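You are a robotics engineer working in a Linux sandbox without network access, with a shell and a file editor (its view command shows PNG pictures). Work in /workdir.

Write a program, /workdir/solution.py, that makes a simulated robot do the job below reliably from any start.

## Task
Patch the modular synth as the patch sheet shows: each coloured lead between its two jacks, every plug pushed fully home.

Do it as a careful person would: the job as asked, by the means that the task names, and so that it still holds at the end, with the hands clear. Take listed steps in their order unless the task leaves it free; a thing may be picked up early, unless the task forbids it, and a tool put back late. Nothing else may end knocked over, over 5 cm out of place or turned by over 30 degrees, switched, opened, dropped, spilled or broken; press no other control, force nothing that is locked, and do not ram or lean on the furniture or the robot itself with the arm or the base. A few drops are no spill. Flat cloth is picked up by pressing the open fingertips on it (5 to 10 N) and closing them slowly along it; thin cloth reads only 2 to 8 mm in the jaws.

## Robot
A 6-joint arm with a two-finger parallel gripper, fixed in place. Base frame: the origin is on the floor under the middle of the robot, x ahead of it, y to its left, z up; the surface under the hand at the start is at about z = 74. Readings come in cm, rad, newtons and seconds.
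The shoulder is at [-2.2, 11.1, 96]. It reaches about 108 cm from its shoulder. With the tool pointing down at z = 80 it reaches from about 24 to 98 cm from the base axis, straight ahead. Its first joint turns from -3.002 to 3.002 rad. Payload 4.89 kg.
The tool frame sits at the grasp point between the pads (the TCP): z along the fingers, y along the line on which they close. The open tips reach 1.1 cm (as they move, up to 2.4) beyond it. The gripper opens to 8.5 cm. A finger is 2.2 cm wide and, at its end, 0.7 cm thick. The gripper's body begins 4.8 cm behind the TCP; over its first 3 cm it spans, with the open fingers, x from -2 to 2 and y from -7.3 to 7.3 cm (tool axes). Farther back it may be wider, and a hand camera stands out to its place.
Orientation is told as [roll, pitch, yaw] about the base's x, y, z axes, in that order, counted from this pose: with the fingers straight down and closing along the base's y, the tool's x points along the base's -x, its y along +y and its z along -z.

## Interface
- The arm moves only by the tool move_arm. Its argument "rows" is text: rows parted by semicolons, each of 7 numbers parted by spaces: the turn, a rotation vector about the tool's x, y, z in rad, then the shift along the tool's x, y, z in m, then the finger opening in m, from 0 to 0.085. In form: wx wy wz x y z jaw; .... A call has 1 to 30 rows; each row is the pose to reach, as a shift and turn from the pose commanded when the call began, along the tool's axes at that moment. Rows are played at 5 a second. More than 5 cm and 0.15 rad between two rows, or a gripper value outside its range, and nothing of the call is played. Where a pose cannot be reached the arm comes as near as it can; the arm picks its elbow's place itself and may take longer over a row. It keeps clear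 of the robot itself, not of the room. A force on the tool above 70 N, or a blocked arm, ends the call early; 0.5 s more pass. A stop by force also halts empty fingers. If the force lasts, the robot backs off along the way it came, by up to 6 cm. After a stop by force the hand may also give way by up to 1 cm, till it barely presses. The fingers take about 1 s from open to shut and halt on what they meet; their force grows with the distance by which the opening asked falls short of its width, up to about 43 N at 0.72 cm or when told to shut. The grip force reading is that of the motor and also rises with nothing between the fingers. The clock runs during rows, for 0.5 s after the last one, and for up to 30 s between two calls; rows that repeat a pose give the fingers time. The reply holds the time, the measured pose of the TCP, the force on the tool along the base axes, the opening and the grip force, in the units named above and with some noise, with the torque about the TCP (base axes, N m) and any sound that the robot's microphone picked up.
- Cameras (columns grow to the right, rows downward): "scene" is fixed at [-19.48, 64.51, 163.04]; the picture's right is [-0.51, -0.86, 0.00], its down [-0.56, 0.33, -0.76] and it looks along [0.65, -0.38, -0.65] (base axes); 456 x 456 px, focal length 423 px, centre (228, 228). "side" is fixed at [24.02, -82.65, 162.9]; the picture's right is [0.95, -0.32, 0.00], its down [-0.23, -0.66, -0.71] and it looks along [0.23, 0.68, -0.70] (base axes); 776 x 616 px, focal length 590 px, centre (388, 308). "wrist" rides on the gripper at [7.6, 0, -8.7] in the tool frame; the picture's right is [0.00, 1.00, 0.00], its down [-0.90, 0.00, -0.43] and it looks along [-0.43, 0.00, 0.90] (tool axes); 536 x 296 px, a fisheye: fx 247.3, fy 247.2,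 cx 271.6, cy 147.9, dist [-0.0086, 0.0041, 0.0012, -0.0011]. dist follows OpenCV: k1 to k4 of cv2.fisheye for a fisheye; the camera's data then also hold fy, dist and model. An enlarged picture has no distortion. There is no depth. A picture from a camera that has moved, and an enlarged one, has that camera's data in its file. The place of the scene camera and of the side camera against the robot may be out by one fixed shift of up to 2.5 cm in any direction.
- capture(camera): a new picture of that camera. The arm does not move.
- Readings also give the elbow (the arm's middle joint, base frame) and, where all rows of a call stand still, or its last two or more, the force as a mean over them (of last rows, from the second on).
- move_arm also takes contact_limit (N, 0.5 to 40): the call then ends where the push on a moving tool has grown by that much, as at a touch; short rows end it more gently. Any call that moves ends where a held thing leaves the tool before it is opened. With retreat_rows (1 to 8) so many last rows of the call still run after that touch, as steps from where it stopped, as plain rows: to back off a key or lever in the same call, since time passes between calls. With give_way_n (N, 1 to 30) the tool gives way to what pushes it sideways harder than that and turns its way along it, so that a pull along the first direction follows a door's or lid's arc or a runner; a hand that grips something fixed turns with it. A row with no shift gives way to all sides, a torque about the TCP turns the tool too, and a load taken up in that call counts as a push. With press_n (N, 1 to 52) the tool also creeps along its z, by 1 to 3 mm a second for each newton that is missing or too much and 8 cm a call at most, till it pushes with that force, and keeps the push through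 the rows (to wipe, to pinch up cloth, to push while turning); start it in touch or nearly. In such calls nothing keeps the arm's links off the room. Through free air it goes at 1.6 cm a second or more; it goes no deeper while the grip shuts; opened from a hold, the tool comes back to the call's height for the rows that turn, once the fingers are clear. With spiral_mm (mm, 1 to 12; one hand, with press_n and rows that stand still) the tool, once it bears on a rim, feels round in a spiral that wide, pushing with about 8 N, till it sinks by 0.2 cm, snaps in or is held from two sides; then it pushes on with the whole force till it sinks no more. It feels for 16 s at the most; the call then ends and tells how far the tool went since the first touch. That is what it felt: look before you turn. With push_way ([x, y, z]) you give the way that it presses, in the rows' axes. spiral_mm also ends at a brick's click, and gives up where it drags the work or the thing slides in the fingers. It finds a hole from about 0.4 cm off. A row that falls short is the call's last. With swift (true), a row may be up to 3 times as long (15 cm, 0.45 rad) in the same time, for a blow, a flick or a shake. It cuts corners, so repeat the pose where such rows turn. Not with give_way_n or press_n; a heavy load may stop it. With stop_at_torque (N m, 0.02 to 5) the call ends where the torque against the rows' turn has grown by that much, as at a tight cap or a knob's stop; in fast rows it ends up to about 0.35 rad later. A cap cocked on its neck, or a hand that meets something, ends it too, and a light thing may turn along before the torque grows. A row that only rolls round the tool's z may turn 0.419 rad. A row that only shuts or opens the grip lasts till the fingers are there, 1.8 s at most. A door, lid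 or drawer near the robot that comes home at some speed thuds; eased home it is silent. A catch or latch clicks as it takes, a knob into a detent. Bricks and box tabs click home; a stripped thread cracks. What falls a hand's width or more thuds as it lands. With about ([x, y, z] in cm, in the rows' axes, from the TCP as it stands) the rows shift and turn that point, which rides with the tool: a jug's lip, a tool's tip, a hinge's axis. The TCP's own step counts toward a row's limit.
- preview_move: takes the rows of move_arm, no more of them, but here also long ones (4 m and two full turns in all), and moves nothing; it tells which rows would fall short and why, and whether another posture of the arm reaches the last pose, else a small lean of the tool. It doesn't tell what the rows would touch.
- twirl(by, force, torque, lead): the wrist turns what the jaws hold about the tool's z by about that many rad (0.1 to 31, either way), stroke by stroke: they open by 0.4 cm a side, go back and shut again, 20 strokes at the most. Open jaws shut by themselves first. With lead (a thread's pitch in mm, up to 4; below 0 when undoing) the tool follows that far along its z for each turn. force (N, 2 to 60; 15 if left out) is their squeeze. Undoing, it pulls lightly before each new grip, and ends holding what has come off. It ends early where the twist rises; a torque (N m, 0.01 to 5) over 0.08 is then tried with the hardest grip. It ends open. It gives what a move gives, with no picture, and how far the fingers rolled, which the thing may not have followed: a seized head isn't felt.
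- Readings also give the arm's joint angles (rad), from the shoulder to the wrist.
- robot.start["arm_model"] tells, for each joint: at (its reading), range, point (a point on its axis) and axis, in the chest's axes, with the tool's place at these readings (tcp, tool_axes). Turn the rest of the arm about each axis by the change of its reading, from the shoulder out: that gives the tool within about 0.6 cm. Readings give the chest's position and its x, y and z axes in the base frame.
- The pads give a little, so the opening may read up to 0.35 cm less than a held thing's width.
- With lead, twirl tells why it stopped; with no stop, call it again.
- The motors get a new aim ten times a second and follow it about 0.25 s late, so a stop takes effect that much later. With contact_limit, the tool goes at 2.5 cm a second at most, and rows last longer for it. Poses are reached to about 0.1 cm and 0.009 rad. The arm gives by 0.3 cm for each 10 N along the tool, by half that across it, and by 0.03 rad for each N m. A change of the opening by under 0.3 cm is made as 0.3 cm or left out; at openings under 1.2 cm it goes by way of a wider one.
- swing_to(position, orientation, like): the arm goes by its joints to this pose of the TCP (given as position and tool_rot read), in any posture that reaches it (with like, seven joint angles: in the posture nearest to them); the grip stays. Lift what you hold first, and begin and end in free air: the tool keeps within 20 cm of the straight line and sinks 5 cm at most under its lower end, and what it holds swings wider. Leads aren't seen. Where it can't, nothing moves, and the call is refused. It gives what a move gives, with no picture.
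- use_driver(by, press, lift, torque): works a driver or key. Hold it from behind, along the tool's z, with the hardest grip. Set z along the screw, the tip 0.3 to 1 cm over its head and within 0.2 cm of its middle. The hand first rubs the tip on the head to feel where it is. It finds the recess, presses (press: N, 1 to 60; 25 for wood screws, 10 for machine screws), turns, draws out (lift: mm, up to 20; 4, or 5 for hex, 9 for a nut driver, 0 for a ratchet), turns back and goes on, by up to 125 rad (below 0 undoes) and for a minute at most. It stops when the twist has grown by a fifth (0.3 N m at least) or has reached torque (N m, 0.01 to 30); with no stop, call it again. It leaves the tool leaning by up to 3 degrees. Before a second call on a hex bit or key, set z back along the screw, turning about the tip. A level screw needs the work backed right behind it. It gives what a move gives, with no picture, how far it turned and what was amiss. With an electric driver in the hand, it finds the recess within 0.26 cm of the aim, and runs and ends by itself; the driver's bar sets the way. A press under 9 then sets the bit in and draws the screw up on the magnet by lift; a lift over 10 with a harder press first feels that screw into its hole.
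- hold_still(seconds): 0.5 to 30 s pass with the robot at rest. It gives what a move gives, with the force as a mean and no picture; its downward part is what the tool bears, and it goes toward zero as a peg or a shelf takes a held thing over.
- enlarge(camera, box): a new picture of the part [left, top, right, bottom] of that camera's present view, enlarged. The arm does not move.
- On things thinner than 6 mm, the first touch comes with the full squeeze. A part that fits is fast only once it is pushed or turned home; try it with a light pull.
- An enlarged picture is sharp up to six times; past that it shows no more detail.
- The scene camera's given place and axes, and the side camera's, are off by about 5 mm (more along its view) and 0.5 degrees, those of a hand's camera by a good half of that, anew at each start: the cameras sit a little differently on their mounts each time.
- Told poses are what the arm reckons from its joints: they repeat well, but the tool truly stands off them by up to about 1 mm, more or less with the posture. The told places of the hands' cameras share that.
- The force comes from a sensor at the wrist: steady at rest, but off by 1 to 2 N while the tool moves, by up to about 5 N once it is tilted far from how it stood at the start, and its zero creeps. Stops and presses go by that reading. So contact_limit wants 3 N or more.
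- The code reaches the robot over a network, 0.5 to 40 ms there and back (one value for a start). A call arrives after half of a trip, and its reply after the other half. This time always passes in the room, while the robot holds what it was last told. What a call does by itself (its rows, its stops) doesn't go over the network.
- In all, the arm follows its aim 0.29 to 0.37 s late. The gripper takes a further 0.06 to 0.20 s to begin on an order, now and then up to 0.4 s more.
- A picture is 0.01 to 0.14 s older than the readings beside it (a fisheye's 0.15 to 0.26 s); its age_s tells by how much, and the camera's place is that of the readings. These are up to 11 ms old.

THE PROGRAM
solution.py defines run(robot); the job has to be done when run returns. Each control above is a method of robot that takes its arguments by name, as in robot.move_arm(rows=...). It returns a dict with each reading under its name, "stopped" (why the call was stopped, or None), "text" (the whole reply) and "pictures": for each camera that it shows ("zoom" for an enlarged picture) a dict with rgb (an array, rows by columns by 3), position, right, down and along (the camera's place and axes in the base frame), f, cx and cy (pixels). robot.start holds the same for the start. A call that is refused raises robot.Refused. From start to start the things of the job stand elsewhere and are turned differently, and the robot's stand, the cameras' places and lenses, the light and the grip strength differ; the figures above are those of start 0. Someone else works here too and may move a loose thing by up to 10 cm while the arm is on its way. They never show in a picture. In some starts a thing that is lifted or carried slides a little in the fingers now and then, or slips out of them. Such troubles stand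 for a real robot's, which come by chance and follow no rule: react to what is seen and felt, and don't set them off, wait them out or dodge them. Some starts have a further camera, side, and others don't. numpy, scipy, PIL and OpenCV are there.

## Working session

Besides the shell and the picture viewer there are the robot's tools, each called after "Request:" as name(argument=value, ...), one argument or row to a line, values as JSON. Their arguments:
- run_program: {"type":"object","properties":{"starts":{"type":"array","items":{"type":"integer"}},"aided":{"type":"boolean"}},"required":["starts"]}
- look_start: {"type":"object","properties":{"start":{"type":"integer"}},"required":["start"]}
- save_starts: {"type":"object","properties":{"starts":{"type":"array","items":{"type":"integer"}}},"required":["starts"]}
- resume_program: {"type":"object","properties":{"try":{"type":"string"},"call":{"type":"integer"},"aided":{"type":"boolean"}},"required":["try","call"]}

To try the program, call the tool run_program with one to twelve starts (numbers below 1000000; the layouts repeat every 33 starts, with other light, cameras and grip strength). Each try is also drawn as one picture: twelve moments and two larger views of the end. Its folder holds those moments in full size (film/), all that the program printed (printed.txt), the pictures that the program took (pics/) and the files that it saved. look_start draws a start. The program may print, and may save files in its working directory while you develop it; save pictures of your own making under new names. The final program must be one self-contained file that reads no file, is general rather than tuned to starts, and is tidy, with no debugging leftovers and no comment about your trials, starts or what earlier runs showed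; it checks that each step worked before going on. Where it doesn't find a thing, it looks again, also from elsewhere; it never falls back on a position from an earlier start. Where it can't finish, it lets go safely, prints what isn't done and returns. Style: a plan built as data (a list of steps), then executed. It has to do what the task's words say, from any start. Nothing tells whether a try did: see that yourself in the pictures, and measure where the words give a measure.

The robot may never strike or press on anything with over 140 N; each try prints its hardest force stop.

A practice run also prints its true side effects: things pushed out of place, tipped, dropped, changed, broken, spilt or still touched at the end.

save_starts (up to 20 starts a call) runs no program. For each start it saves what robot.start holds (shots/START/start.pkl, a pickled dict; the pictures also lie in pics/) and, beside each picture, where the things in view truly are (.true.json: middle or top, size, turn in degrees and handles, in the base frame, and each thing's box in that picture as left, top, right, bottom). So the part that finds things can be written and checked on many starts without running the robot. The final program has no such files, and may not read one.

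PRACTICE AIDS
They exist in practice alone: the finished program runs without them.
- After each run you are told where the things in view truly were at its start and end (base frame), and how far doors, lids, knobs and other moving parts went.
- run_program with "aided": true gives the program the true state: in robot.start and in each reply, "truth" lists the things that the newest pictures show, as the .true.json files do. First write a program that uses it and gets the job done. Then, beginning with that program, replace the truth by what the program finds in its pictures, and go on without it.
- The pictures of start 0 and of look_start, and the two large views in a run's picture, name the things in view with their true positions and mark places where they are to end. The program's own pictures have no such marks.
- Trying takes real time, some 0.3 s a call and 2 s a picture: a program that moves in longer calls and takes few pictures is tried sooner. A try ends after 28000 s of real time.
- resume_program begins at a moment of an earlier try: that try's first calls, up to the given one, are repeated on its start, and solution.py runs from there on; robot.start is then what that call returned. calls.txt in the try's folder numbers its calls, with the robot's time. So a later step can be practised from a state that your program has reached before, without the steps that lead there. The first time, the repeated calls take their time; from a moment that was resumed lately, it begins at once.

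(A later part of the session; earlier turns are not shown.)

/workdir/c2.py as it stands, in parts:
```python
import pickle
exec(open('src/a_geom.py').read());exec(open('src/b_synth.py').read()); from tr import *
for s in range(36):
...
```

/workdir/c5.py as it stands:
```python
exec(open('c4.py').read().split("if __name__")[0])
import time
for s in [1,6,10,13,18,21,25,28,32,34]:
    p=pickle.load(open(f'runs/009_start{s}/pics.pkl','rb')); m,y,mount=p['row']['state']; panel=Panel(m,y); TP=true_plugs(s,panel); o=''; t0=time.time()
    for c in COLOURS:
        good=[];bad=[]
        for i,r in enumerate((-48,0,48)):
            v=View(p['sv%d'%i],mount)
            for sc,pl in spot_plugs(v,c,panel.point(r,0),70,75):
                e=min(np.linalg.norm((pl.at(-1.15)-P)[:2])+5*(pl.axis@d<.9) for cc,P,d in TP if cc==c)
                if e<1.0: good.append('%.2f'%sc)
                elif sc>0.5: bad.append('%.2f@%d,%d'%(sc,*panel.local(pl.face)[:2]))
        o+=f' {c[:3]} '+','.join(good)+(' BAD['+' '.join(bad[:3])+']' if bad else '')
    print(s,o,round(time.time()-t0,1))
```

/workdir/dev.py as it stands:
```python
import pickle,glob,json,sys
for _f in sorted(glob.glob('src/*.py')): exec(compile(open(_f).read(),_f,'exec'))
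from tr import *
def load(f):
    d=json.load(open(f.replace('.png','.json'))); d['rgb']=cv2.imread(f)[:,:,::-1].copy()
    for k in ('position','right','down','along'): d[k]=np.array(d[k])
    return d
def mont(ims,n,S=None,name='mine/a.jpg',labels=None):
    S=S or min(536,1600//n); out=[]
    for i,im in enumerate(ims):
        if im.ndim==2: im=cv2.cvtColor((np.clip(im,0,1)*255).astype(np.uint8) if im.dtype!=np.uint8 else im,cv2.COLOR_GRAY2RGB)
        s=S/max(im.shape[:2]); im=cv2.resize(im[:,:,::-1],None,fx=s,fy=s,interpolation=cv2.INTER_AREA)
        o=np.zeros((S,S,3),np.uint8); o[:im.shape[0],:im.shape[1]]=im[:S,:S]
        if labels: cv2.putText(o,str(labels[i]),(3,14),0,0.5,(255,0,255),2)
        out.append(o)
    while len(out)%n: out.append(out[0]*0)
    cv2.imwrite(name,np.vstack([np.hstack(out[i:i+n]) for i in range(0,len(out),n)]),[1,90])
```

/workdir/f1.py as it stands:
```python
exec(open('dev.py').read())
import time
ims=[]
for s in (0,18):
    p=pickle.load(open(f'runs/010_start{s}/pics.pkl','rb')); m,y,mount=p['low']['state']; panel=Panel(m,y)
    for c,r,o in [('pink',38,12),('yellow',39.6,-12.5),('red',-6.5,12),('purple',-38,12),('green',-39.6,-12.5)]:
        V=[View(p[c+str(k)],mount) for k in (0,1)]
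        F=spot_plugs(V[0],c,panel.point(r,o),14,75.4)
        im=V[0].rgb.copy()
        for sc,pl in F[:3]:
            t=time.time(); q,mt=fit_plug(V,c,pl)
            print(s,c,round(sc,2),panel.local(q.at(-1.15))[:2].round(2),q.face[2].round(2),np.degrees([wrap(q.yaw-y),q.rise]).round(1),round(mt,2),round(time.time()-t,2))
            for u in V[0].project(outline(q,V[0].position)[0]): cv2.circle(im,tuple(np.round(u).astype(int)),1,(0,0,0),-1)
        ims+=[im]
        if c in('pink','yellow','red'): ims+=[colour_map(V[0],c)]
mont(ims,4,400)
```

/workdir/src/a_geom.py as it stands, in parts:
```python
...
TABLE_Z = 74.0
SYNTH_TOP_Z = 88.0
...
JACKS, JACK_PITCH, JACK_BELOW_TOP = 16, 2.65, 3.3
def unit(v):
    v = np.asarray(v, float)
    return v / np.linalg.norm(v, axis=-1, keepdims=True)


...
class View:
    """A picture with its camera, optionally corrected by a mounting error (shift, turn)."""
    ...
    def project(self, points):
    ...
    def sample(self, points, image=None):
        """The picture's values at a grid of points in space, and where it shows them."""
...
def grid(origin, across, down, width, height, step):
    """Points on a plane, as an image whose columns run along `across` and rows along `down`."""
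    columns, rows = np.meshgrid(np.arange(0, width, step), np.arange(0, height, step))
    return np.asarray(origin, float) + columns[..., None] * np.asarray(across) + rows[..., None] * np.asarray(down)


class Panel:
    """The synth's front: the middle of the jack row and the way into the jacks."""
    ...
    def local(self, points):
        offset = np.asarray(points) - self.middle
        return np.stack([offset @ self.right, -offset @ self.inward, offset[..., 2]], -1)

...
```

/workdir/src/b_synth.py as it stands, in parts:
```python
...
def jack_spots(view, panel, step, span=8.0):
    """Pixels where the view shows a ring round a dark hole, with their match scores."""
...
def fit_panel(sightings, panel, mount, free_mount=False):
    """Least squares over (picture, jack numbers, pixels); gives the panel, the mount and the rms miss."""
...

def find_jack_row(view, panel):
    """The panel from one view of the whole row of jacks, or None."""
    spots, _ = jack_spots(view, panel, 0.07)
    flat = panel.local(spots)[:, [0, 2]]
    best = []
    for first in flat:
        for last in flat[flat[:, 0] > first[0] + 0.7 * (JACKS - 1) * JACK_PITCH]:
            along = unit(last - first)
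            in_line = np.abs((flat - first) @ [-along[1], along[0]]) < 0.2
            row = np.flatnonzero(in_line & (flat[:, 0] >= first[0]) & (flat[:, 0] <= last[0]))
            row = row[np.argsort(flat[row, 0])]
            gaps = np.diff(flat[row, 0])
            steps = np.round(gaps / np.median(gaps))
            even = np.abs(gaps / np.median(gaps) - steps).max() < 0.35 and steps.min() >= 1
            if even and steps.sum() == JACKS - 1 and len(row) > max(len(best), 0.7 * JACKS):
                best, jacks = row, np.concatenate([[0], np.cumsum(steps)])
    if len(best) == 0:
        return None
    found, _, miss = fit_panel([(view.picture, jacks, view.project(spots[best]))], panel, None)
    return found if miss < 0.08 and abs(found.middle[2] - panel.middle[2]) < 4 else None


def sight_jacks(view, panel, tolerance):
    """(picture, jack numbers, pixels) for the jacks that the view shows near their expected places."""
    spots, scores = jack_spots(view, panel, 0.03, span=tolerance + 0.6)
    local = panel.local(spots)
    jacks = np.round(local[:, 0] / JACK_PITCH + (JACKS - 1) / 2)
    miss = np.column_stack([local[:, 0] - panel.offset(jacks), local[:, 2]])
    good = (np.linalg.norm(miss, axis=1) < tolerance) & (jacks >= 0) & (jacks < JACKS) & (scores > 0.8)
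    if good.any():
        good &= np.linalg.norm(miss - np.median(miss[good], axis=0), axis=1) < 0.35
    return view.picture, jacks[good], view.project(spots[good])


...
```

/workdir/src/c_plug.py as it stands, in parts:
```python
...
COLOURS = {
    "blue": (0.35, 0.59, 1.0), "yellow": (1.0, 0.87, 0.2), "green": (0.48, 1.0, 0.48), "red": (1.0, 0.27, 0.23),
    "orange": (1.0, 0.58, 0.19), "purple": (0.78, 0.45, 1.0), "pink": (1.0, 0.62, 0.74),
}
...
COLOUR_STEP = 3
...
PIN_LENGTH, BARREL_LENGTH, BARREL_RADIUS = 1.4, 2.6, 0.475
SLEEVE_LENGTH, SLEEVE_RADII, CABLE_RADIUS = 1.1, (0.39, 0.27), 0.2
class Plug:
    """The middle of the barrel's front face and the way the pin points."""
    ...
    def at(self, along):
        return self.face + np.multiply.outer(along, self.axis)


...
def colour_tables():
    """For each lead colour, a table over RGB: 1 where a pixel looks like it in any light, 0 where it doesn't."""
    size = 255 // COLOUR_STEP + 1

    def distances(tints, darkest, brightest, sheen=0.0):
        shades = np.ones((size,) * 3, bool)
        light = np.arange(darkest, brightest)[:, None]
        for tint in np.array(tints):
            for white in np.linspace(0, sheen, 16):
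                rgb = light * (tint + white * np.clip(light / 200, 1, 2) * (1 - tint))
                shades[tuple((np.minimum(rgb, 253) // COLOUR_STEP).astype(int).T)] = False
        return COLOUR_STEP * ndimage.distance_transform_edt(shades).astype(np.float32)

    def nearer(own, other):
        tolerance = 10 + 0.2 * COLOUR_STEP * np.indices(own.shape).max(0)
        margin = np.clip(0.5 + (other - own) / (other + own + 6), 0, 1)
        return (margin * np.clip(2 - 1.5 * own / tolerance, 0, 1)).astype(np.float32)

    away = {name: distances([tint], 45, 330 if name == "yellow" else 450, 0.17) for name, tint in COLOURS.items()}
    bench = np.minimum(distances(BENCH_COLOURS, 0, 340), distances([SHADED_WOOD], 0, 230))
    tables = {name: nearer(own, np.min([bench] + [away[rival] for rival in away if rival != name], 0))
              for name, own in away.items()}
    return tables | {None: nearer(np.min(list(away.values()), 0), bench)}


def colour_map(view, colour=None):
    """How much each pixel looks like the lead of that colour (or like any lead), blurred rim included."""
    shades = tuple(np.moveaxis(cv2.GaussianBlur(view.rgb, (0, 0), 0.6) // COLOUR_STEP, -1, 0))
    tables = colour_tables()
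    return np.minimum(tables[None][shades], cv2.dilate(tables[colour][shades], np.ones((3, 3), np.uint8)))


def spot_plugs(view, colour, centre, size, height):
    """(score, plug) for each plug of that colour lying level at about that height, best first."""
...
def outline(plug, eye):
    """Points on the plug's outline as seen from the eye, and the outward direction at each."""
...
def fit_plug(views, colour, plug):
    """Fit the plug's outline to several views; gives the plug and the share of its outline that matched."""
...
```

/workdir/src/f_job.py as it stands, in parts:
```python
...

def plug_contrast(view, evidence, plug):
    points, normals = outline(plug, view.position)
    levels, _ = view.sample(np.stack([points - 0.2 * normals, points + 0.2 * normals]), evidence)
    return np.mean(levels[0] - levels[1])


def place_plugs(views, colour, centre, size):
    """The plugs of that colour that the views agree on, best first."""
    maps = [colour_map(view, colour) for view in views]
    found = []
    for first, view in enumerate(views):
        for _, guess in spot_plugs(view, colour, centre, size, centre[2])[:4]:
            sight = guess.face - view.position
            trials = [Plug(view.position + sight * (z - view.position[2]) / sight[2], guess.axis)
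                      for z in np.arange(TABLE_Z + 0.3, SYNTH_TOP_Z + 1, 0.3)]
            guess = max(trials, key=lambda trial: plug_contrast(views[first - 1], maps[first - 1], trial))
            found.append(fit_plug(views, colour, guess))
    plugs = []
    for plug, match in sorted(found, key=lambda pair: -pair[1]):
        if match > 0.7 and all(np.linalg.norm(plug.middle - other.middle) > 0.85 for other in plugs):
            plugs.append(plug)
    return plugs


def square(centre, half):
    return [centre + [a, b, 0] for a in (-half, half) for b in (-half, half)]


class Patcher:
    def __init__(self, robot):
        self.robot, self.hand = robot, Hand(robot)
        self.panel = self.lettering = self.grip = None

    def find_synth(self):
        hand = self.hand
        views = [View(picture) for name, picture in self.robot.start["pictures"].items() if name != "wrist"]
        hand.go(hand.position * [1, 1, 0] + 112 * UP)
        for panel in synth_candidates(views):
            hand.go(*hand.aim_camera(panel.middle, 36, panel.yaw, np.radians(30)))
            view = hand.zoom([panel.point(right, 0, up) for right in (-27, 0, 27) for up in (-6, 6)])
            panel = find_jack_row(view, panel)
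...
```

View /workdir/mine/a.jpg

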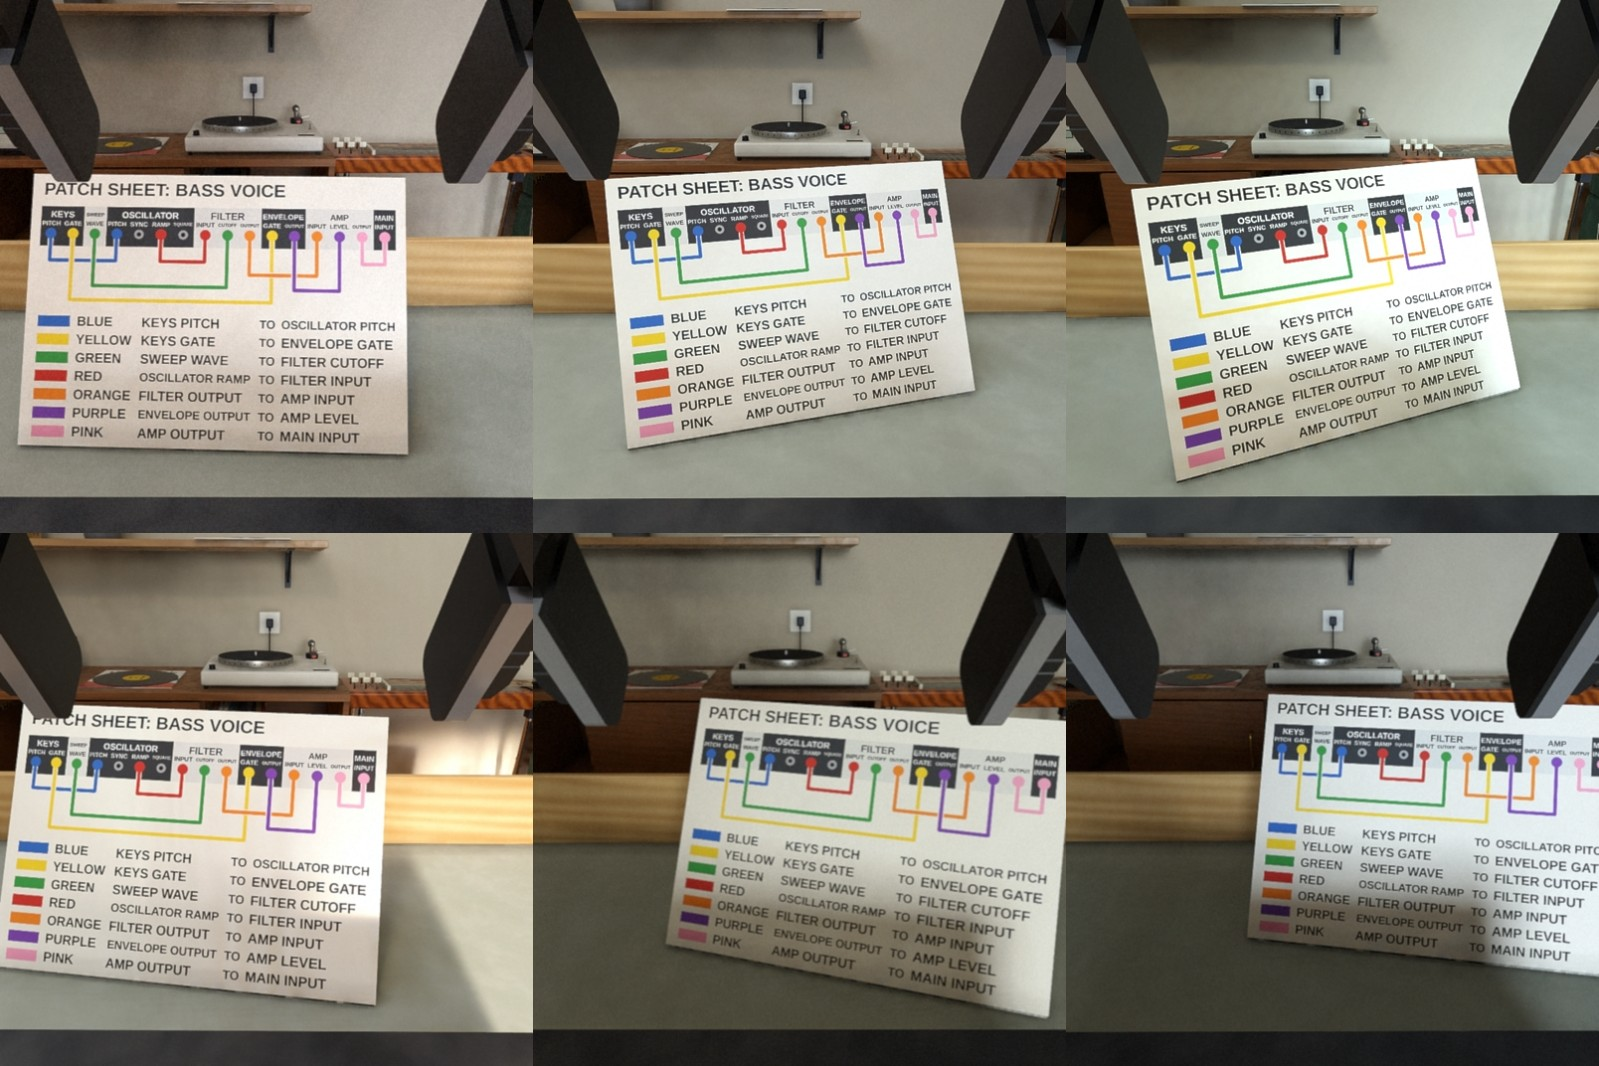

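```bash
cd /workdir; python3 - <<'E'
s=open('src/c_plug.py').read()
s=s.replace('''    away = {name: distances([tint], 45, 330 if name == "yellow" else 450, 0.17) for name, tint in COLOURS.items()}
''','''    away = {name: distances([tint], 35, 450 if name == "pink" else 330, 0.17) for name, tint in COLOURS.items()}
''')
s+='''

def plug_contrast(view, evidence, plug):
    points, normals = outline(plug, view.position)
    levels, _ = view.sample(np.stack([points - 0.2 * normals, points + 0.2 * normals]), evidence)
    return np.mean(levels[0] - levels[1])


def plug_colour(views, plug):
    """The colour that the plug's barrel is most like."""
    shades = []
    for view in views:
        points, normals = outline(plug, view.position)
        shades.append(view.sample(np.stack([points - depth * normals for depth in (0.12, 0.25, 0.4)]))[0])
    shades = tuple(np.reshape(shades, (-1, 3)).T // COLOUR_STEP)
    return max(COLOURS, key=lambda name: colour_tables()[name][shades].sum())


def place_plugs(views, colour, centre, size):
    """The plugs of that colour that a pair of views agrees on, best first."""
    maps = [colour_map(view, colour) for view in views]
    found = []
    for first, view in enumerate(views):
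        for _, guess in spot_plugs(view, colour, centre, size, centre[2])[:4]:
            sight = guess.face - view.position
            trials = [Plug(view.position + sight * (z - view.position[2]) / sight[2], guess.axis)
                      for z in np.arange(TABLE_Z + 0.3, SYNTH_TOP_Z + 1.5, 0.3)]
            guess = max(trials, key=lambda trial: plug_contrast(views[first - 1], maps[first - 1], trial))
            found.append(fit_plug(views, colour, guess))
    plugs = []
    for plug, match in sorted(found, key=lambda pair: -pair[1]):
        new = all(np.linalg.norm(plug.middle - other.middle) > 0.85 for other in plugs)
        if match > 0.72 and new and plug.middle[2] > TABLE_Z and plug_colour(views, plug) == colour:
            plugs.append(plug)
    return plugs


def plug_ends(view, colour, plug):
    """Where along its supposed axis a view from behind shows the barrel's face and the sleeve's end, or None."""
    step, ahead = 0.02, 1.4
    side = unit(np.cross(plug.axis, plug.middle - view.position))
    top = np.cross(plug.axis, side)
    evidence = colour_map(view, colour)
    along = ahead - np.arange(0, 6.6, step)
    body, _ = view.sample(grid(plug.at(ahead) - 0.6 * side, side, -plug.axis, 1.2, 6.6, step), evidence)
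    crest, _ = view.sample(grid(plug.at(ahead) + BARREL_RADIUS * top - 0.1 * side, side, -plug.axis, 0.2, 6.6, step),
                           evidence)
    window = np.concatenate([np.ones(8), [0], -np.ones(8)]) / 8
    begins = np.convolve(crest.mean(1), window, "same") * (along > -1.2)
    widths = (body > 0.5).sum(1) * step
    narrows = -np.convolve(widths, window, "same") * (np.abs(widths - CABLE_RADIUS - SLEEVE_RADII[1]) < 0.1)
    face = along[begins.argmax()]
    narrows *= np.abs(along - face + BARREL_LENGTH + SLEEVE_LENGTH) < 0.7
    narrows[-10:] = 0
    if begins.max() < 0.25:
        return None
    return plug.at(face) + BARREL_RADIUS * top, plug.at(along[narrows.argmax()]) if narrows.max() > 0.06 else None
'''
open('src/c_plug.py','w').write(s)

s=open('src/b_synth.py').read()
a=s.index('def find_jack_row'); b=s.index('def sight_jacks')
s=s[:a]+'''def jack_order(points, tolerance):
    """The points that stand in a row as the jacks do, from the first to the last jack, and their jack numbers."""
    best, numbers = [], []
    for first in points:
        for last in points[points[:, 0] > first[0] + 20 * tolerance]:
            along = unit(last - first)
            in_line = np.abs((points - first) @ [-along[1], along[0]]) < tolerance
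            row = np.flatnonzero(in_line & (points[:, 0] >= first[0]) & (points[:, 0] <= last[0]))
            if len(row) <= max(len(best), 0.7 * JACKS):
                continue
            row = row[np.argsort(points[row, 0])]
            gaps = np.diff(points[row, 0])
            steps = np.round(gaps / np.median(gaps))
            if steps.min() < 1 or steps.sum() != JACKS - 1:
                continue
            slots = np.concatenate([[0], np.cumsum(steps)]).astype(int)
            uneven = np.polyval(np.polyfit(slots, points[row, 0], 2), slots) - points[row, 0]
            if np.abs(uneven).max() < 0.2 * np.median(gaps):
                best, numbers = row, slots
    return best, numbers


def find_jack_row(view, panel):
    """The panel from one view of the whole row of jacks, or None."""
    spots, _ = jack_spots(view, panel, 0.07)
    row, jacks = jack_order(panel.local(spots)[:, [0, 2]], 0.2)
    if len(row) == 0:
        return None
    found, _, miss = fit_panel([(view.picture, jacks, view.project(spots[row]))], panel, None)
    return found if miss < 0.08 and abs(found.middle[2] - panel.middle[2]) < 4 else None


'''+s[b:]
open('src/b_synth.py','w').write(s)
open('src/d_sheet.py','w').write('''

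def read_patches(view, right):
    """{colour: its two jacks} from the sheet's row of coloured dots, or None; `right` is the sheet's right."""
    disc = cv2.getStructuringElement(cv2.MORPH_ELLIPSE, (5, 5))
    solid = np.array([cv2.GaussianBlur(cv2.erode(colour_map(view, colour), disc), (0, 0), 1.5) for colour in COLOURS])
    dots = solid.max(0)
    labels, count = ndimage.label((dots > 0.25) & (dots > 0.7 * ndimage.maximum_filter(dots, 11)))
    small = [index for index, box in enumerate(ndimage.find_objects(labels), 1) if max(labels[box].shape) < 15]
    if not 2 <= len(small) <= 200:
        return None
    pixels = np.array(ndimage.center_of_mass(dots, labels, small))[:, ::-1]
    row, jacks = jack_order(pixels * np.sign(view.axes[:, 0] @ right), 3.0)
    patches = {}
    for (x, y), jack in zip(np.round(pixels[row]).astype(int), jacks):
        patches.setdefault(list(COLOURS)[solid[:, y, x].argmax()], []).append(int(jack))
    return patches if patches and all(len(ends) == 2 for ends in patches.values()) else None
''')
E
cat > f6.py <<'E'
exec(open('dev.py').read())
for s in [1,6,10,13,18,21,25,28,32,34]:
    p=pickle.load(open(f'runs/009_start{s}/pics.pkl','rb')); m,y,mount=p['row']['state']; panel=Panel(m,y)
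    r=read_patches(View(p['sheet']),panel.right); print(s,r and ' '.join(f'{c[:3]}{j}' for c,j in r.items()))
K=pickle.load(open('runs/012_start2/kept.pkl','rb')); c=None
for i,k in enumerate(K):
    if k['name'].startswith('wide'): c=k['name'][4:]
    if k['name'] in('grip','held'):
        P,A=k['pose']; pl=Plug(P+A@k['grip'][0],A@k['grip'][1]); v=View(k['pics'][0],k['mount']); e=plug_ends(v,c,pl)
        print(i,k['name'],c,e and [None if x is None else round((x-pl.face)@pl.axis,2) for x in e],end='\n' if k['name']=='held' else ' | ')
E
python3 f6.py; python3 c5.py | cut -c1-150; python3 f1.py | grep -E "yellow"
```

```text
1 blu[0, 3] yel[1, 10] gre[2, 8] red[5, 7] ora[9, 12] pur[11, 13] pin[14, 15]
6 blu[0, 3] yel[1, 10] gre[2, 8] red[5, 7] ora[9, 12] pur[11, 13] pin[14, 15]
10 blu[0, 3] yel[1, 10] gre[2, 8] red[5, 7] ora[9, 12] pur[11, 13] pin[14, 15]
13 blu[0, 3] yel[1, 10] gre[2, 8] red[5, 7] ora[9, 12] pur[11, 13] pin[14, 15]
18 blu[0, 3] yel[1, 10] gre[2, 8] red[5, 7] ora[9, 12] pur[11, 13] pin[14, 15]
21 blu[0, 3] yel[1, 10] gre[2, 8] red[5, 7] ora[9, 12] pur[11, 13] pin[14, 15]
25 blu[0, 3] yel[1, 10] gre[2, 8] red[5, 7] ora[9, 12] pur[11, 13] pin[14, 15]
28 blu[0, 3] yel[1, 10] gre[2, 8] red[5, 7] ora[9, 12] pur[11, 13] pin[14, 15]
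32 None
34 blu[0, 3] yel[1, 10] gre[2, 8] red[5, 7] ora[9, 12] pur[11, 13] pin[14, 15]
3 grip pink [np.float64(0.06), np.float64(-3.74)] | 6 held pink [np.float64(-0.04), np.float64(-3.86)]
11 grip pink [np.float64(0.0), np.float64(-3.78)] | 13 held pink [np.float64(-0.08), np.float64(-3.86)]
17 grip purple [np.float64(-0.06), np.float64(-3.76)] | 20 held purple [np.float64(-0.1), np.float64(-3.8)]
25 grip purple [np.float64(-0.06), np.float64(-3.78)] | 27 held purple [np.float64(-0.06), np.float64(-3.8)]
31 grip red [np.float64(-0.06), np.float64(-3.82)] | 34 held red [np.float64(-0.0), np.float64(-3.84)]
39 grip red [np.float64(-0.04), np.float64(-3.78)] | 41 held red [np.float64(-0.02), np.float64(-3.76)]
45 grip green [np.float64(0.0), np.float64(-3.74)] | 48 held green [np.float64(0.0), np.float64(-3.74)]
53 grip green [np.float64(-0.0), np.float64(-3.74)] | 55 held green [np.float64(-0.0), np.float64(-3.7)]
59 grip yellow [np.float64(0.0), np.float64(-3.72)] | 62 held yellow [np.float64(-0.0), np.float64(-3.76)]
69 grip orange [np.float64(-0.02), np.float64(-3.74)] | 72 held orange [np.float64(0.08), np.float64(-3.7)]
77 grip orange [np.float64(0.02), np.float64(-3.72)] | 79 held orange [np.float64(-0.02), np.float64(-3.76)]
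83 grip blue [np.float64(0.04), np.float64(-3.7)] | 86 held blue [np.float64(0.12), np.float64(-3.64)]
91 grip blue [np.float64(0.02), np.float64(-3.7)] | 93 held blue [np.float64(0.04), np.float64(-3.7)]
1  blu 0.93,0.92 yel 0.96,0.96 gre 0.80,0.80 red 0.98,0.97 BAD[0.51@-61,23] ora 0.94,0.93 pur 0.96,0.94 pin 0.96,0.96 5.2
6  blu 0.96,0.95 yel 0.96,0.92 gre 0.91,0.89 red 0.98,0.97 ora 1.00,1.00 BAD[0.56@29,-16] pur 0.97,0.95 pin 0.98,0.97 4.0
10  blu 0.95,0.95 yel 0.92,0.89 gre 0.94,0.89 red 0.98,0.95 BAD[0.53@-13,-34] ora 0.81,0.69 BAD[0.50@-25,23] pur 0.97,0.95 pin 0.81,0.72 5.2
13  blu 0.97,0.97 yel 0.91,0.90 gre 0.96,0.94 red 0.91,0.88 BAD[0.69@-73,-23] ora 0.98,0.95 pur 0.84,0.76 pin 0.85,0.84 4.4
18  blu 0.95,0.92 yel  gre 0.90,0.89 red 0.98,0.98 ora 0.88,0.84 BAD[0.59@29,-1] pur 0.94,0.93 pin 0.81,0.79 3.5
21  blu 0.95,0.95 yel 0.97,0.93 gre 0.93,0.92 red 0.96,0.95 ora 0.98,0.97 pur 0.96,0.94 pin 0.99,0.98 4.1
25  blu 0.96,0.94 yel 0.90,0.83 gre 0.79,0.78 red 0.85,0.80 BAD[0.63@-73,-23 0.61@-68,-23] ora 0.98,0.98 pur 0.75,0.65 pin 0.55,0.49 3.8
28  blu 0.97,0.95 yel 0.95,0.95 gre 0.89,0.85 BAD[0.59@-8,-38] red 0.99,0.99 ora 0.96,0.96 BAD[0.51@29,-1 0.55@68,-28] pur 0.92,0.92 pin 0.88,0.87 3.7
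32  blu 0.98,0.98 yel 0.94,0.92 gre 0.82,0.81 red 0.83,0.76 ora 0.93,0.93 pur 0.84,0.78 pin 0.81,0.77 4.0
34  blu 0.96,0.95 yel 0.79,0.76 gre 0.88,0.85 red 0.96,0.95 BAD[0.51@-72,23] ora 0.97,0.96 pur 0.93,0.93 pin 0.73,0.68 3.6
0 yellow 0.98 [ 41.59 -12.43] 75.39 [ 0.1 -0.7] 1.0 0.07
0 yellow 0.87 [ 37.39 -12.41] 75.45 [0.4 0.1] 1.0 0.06
0 yellow 0.51 [41.94 -5.71] 74.76 [-175.9  -16.9] 0.36 0.12
18 yellow 0.26 [ 37.4  -12.49] 75.17 [-0.2  0.1] 0.77 0.08
```

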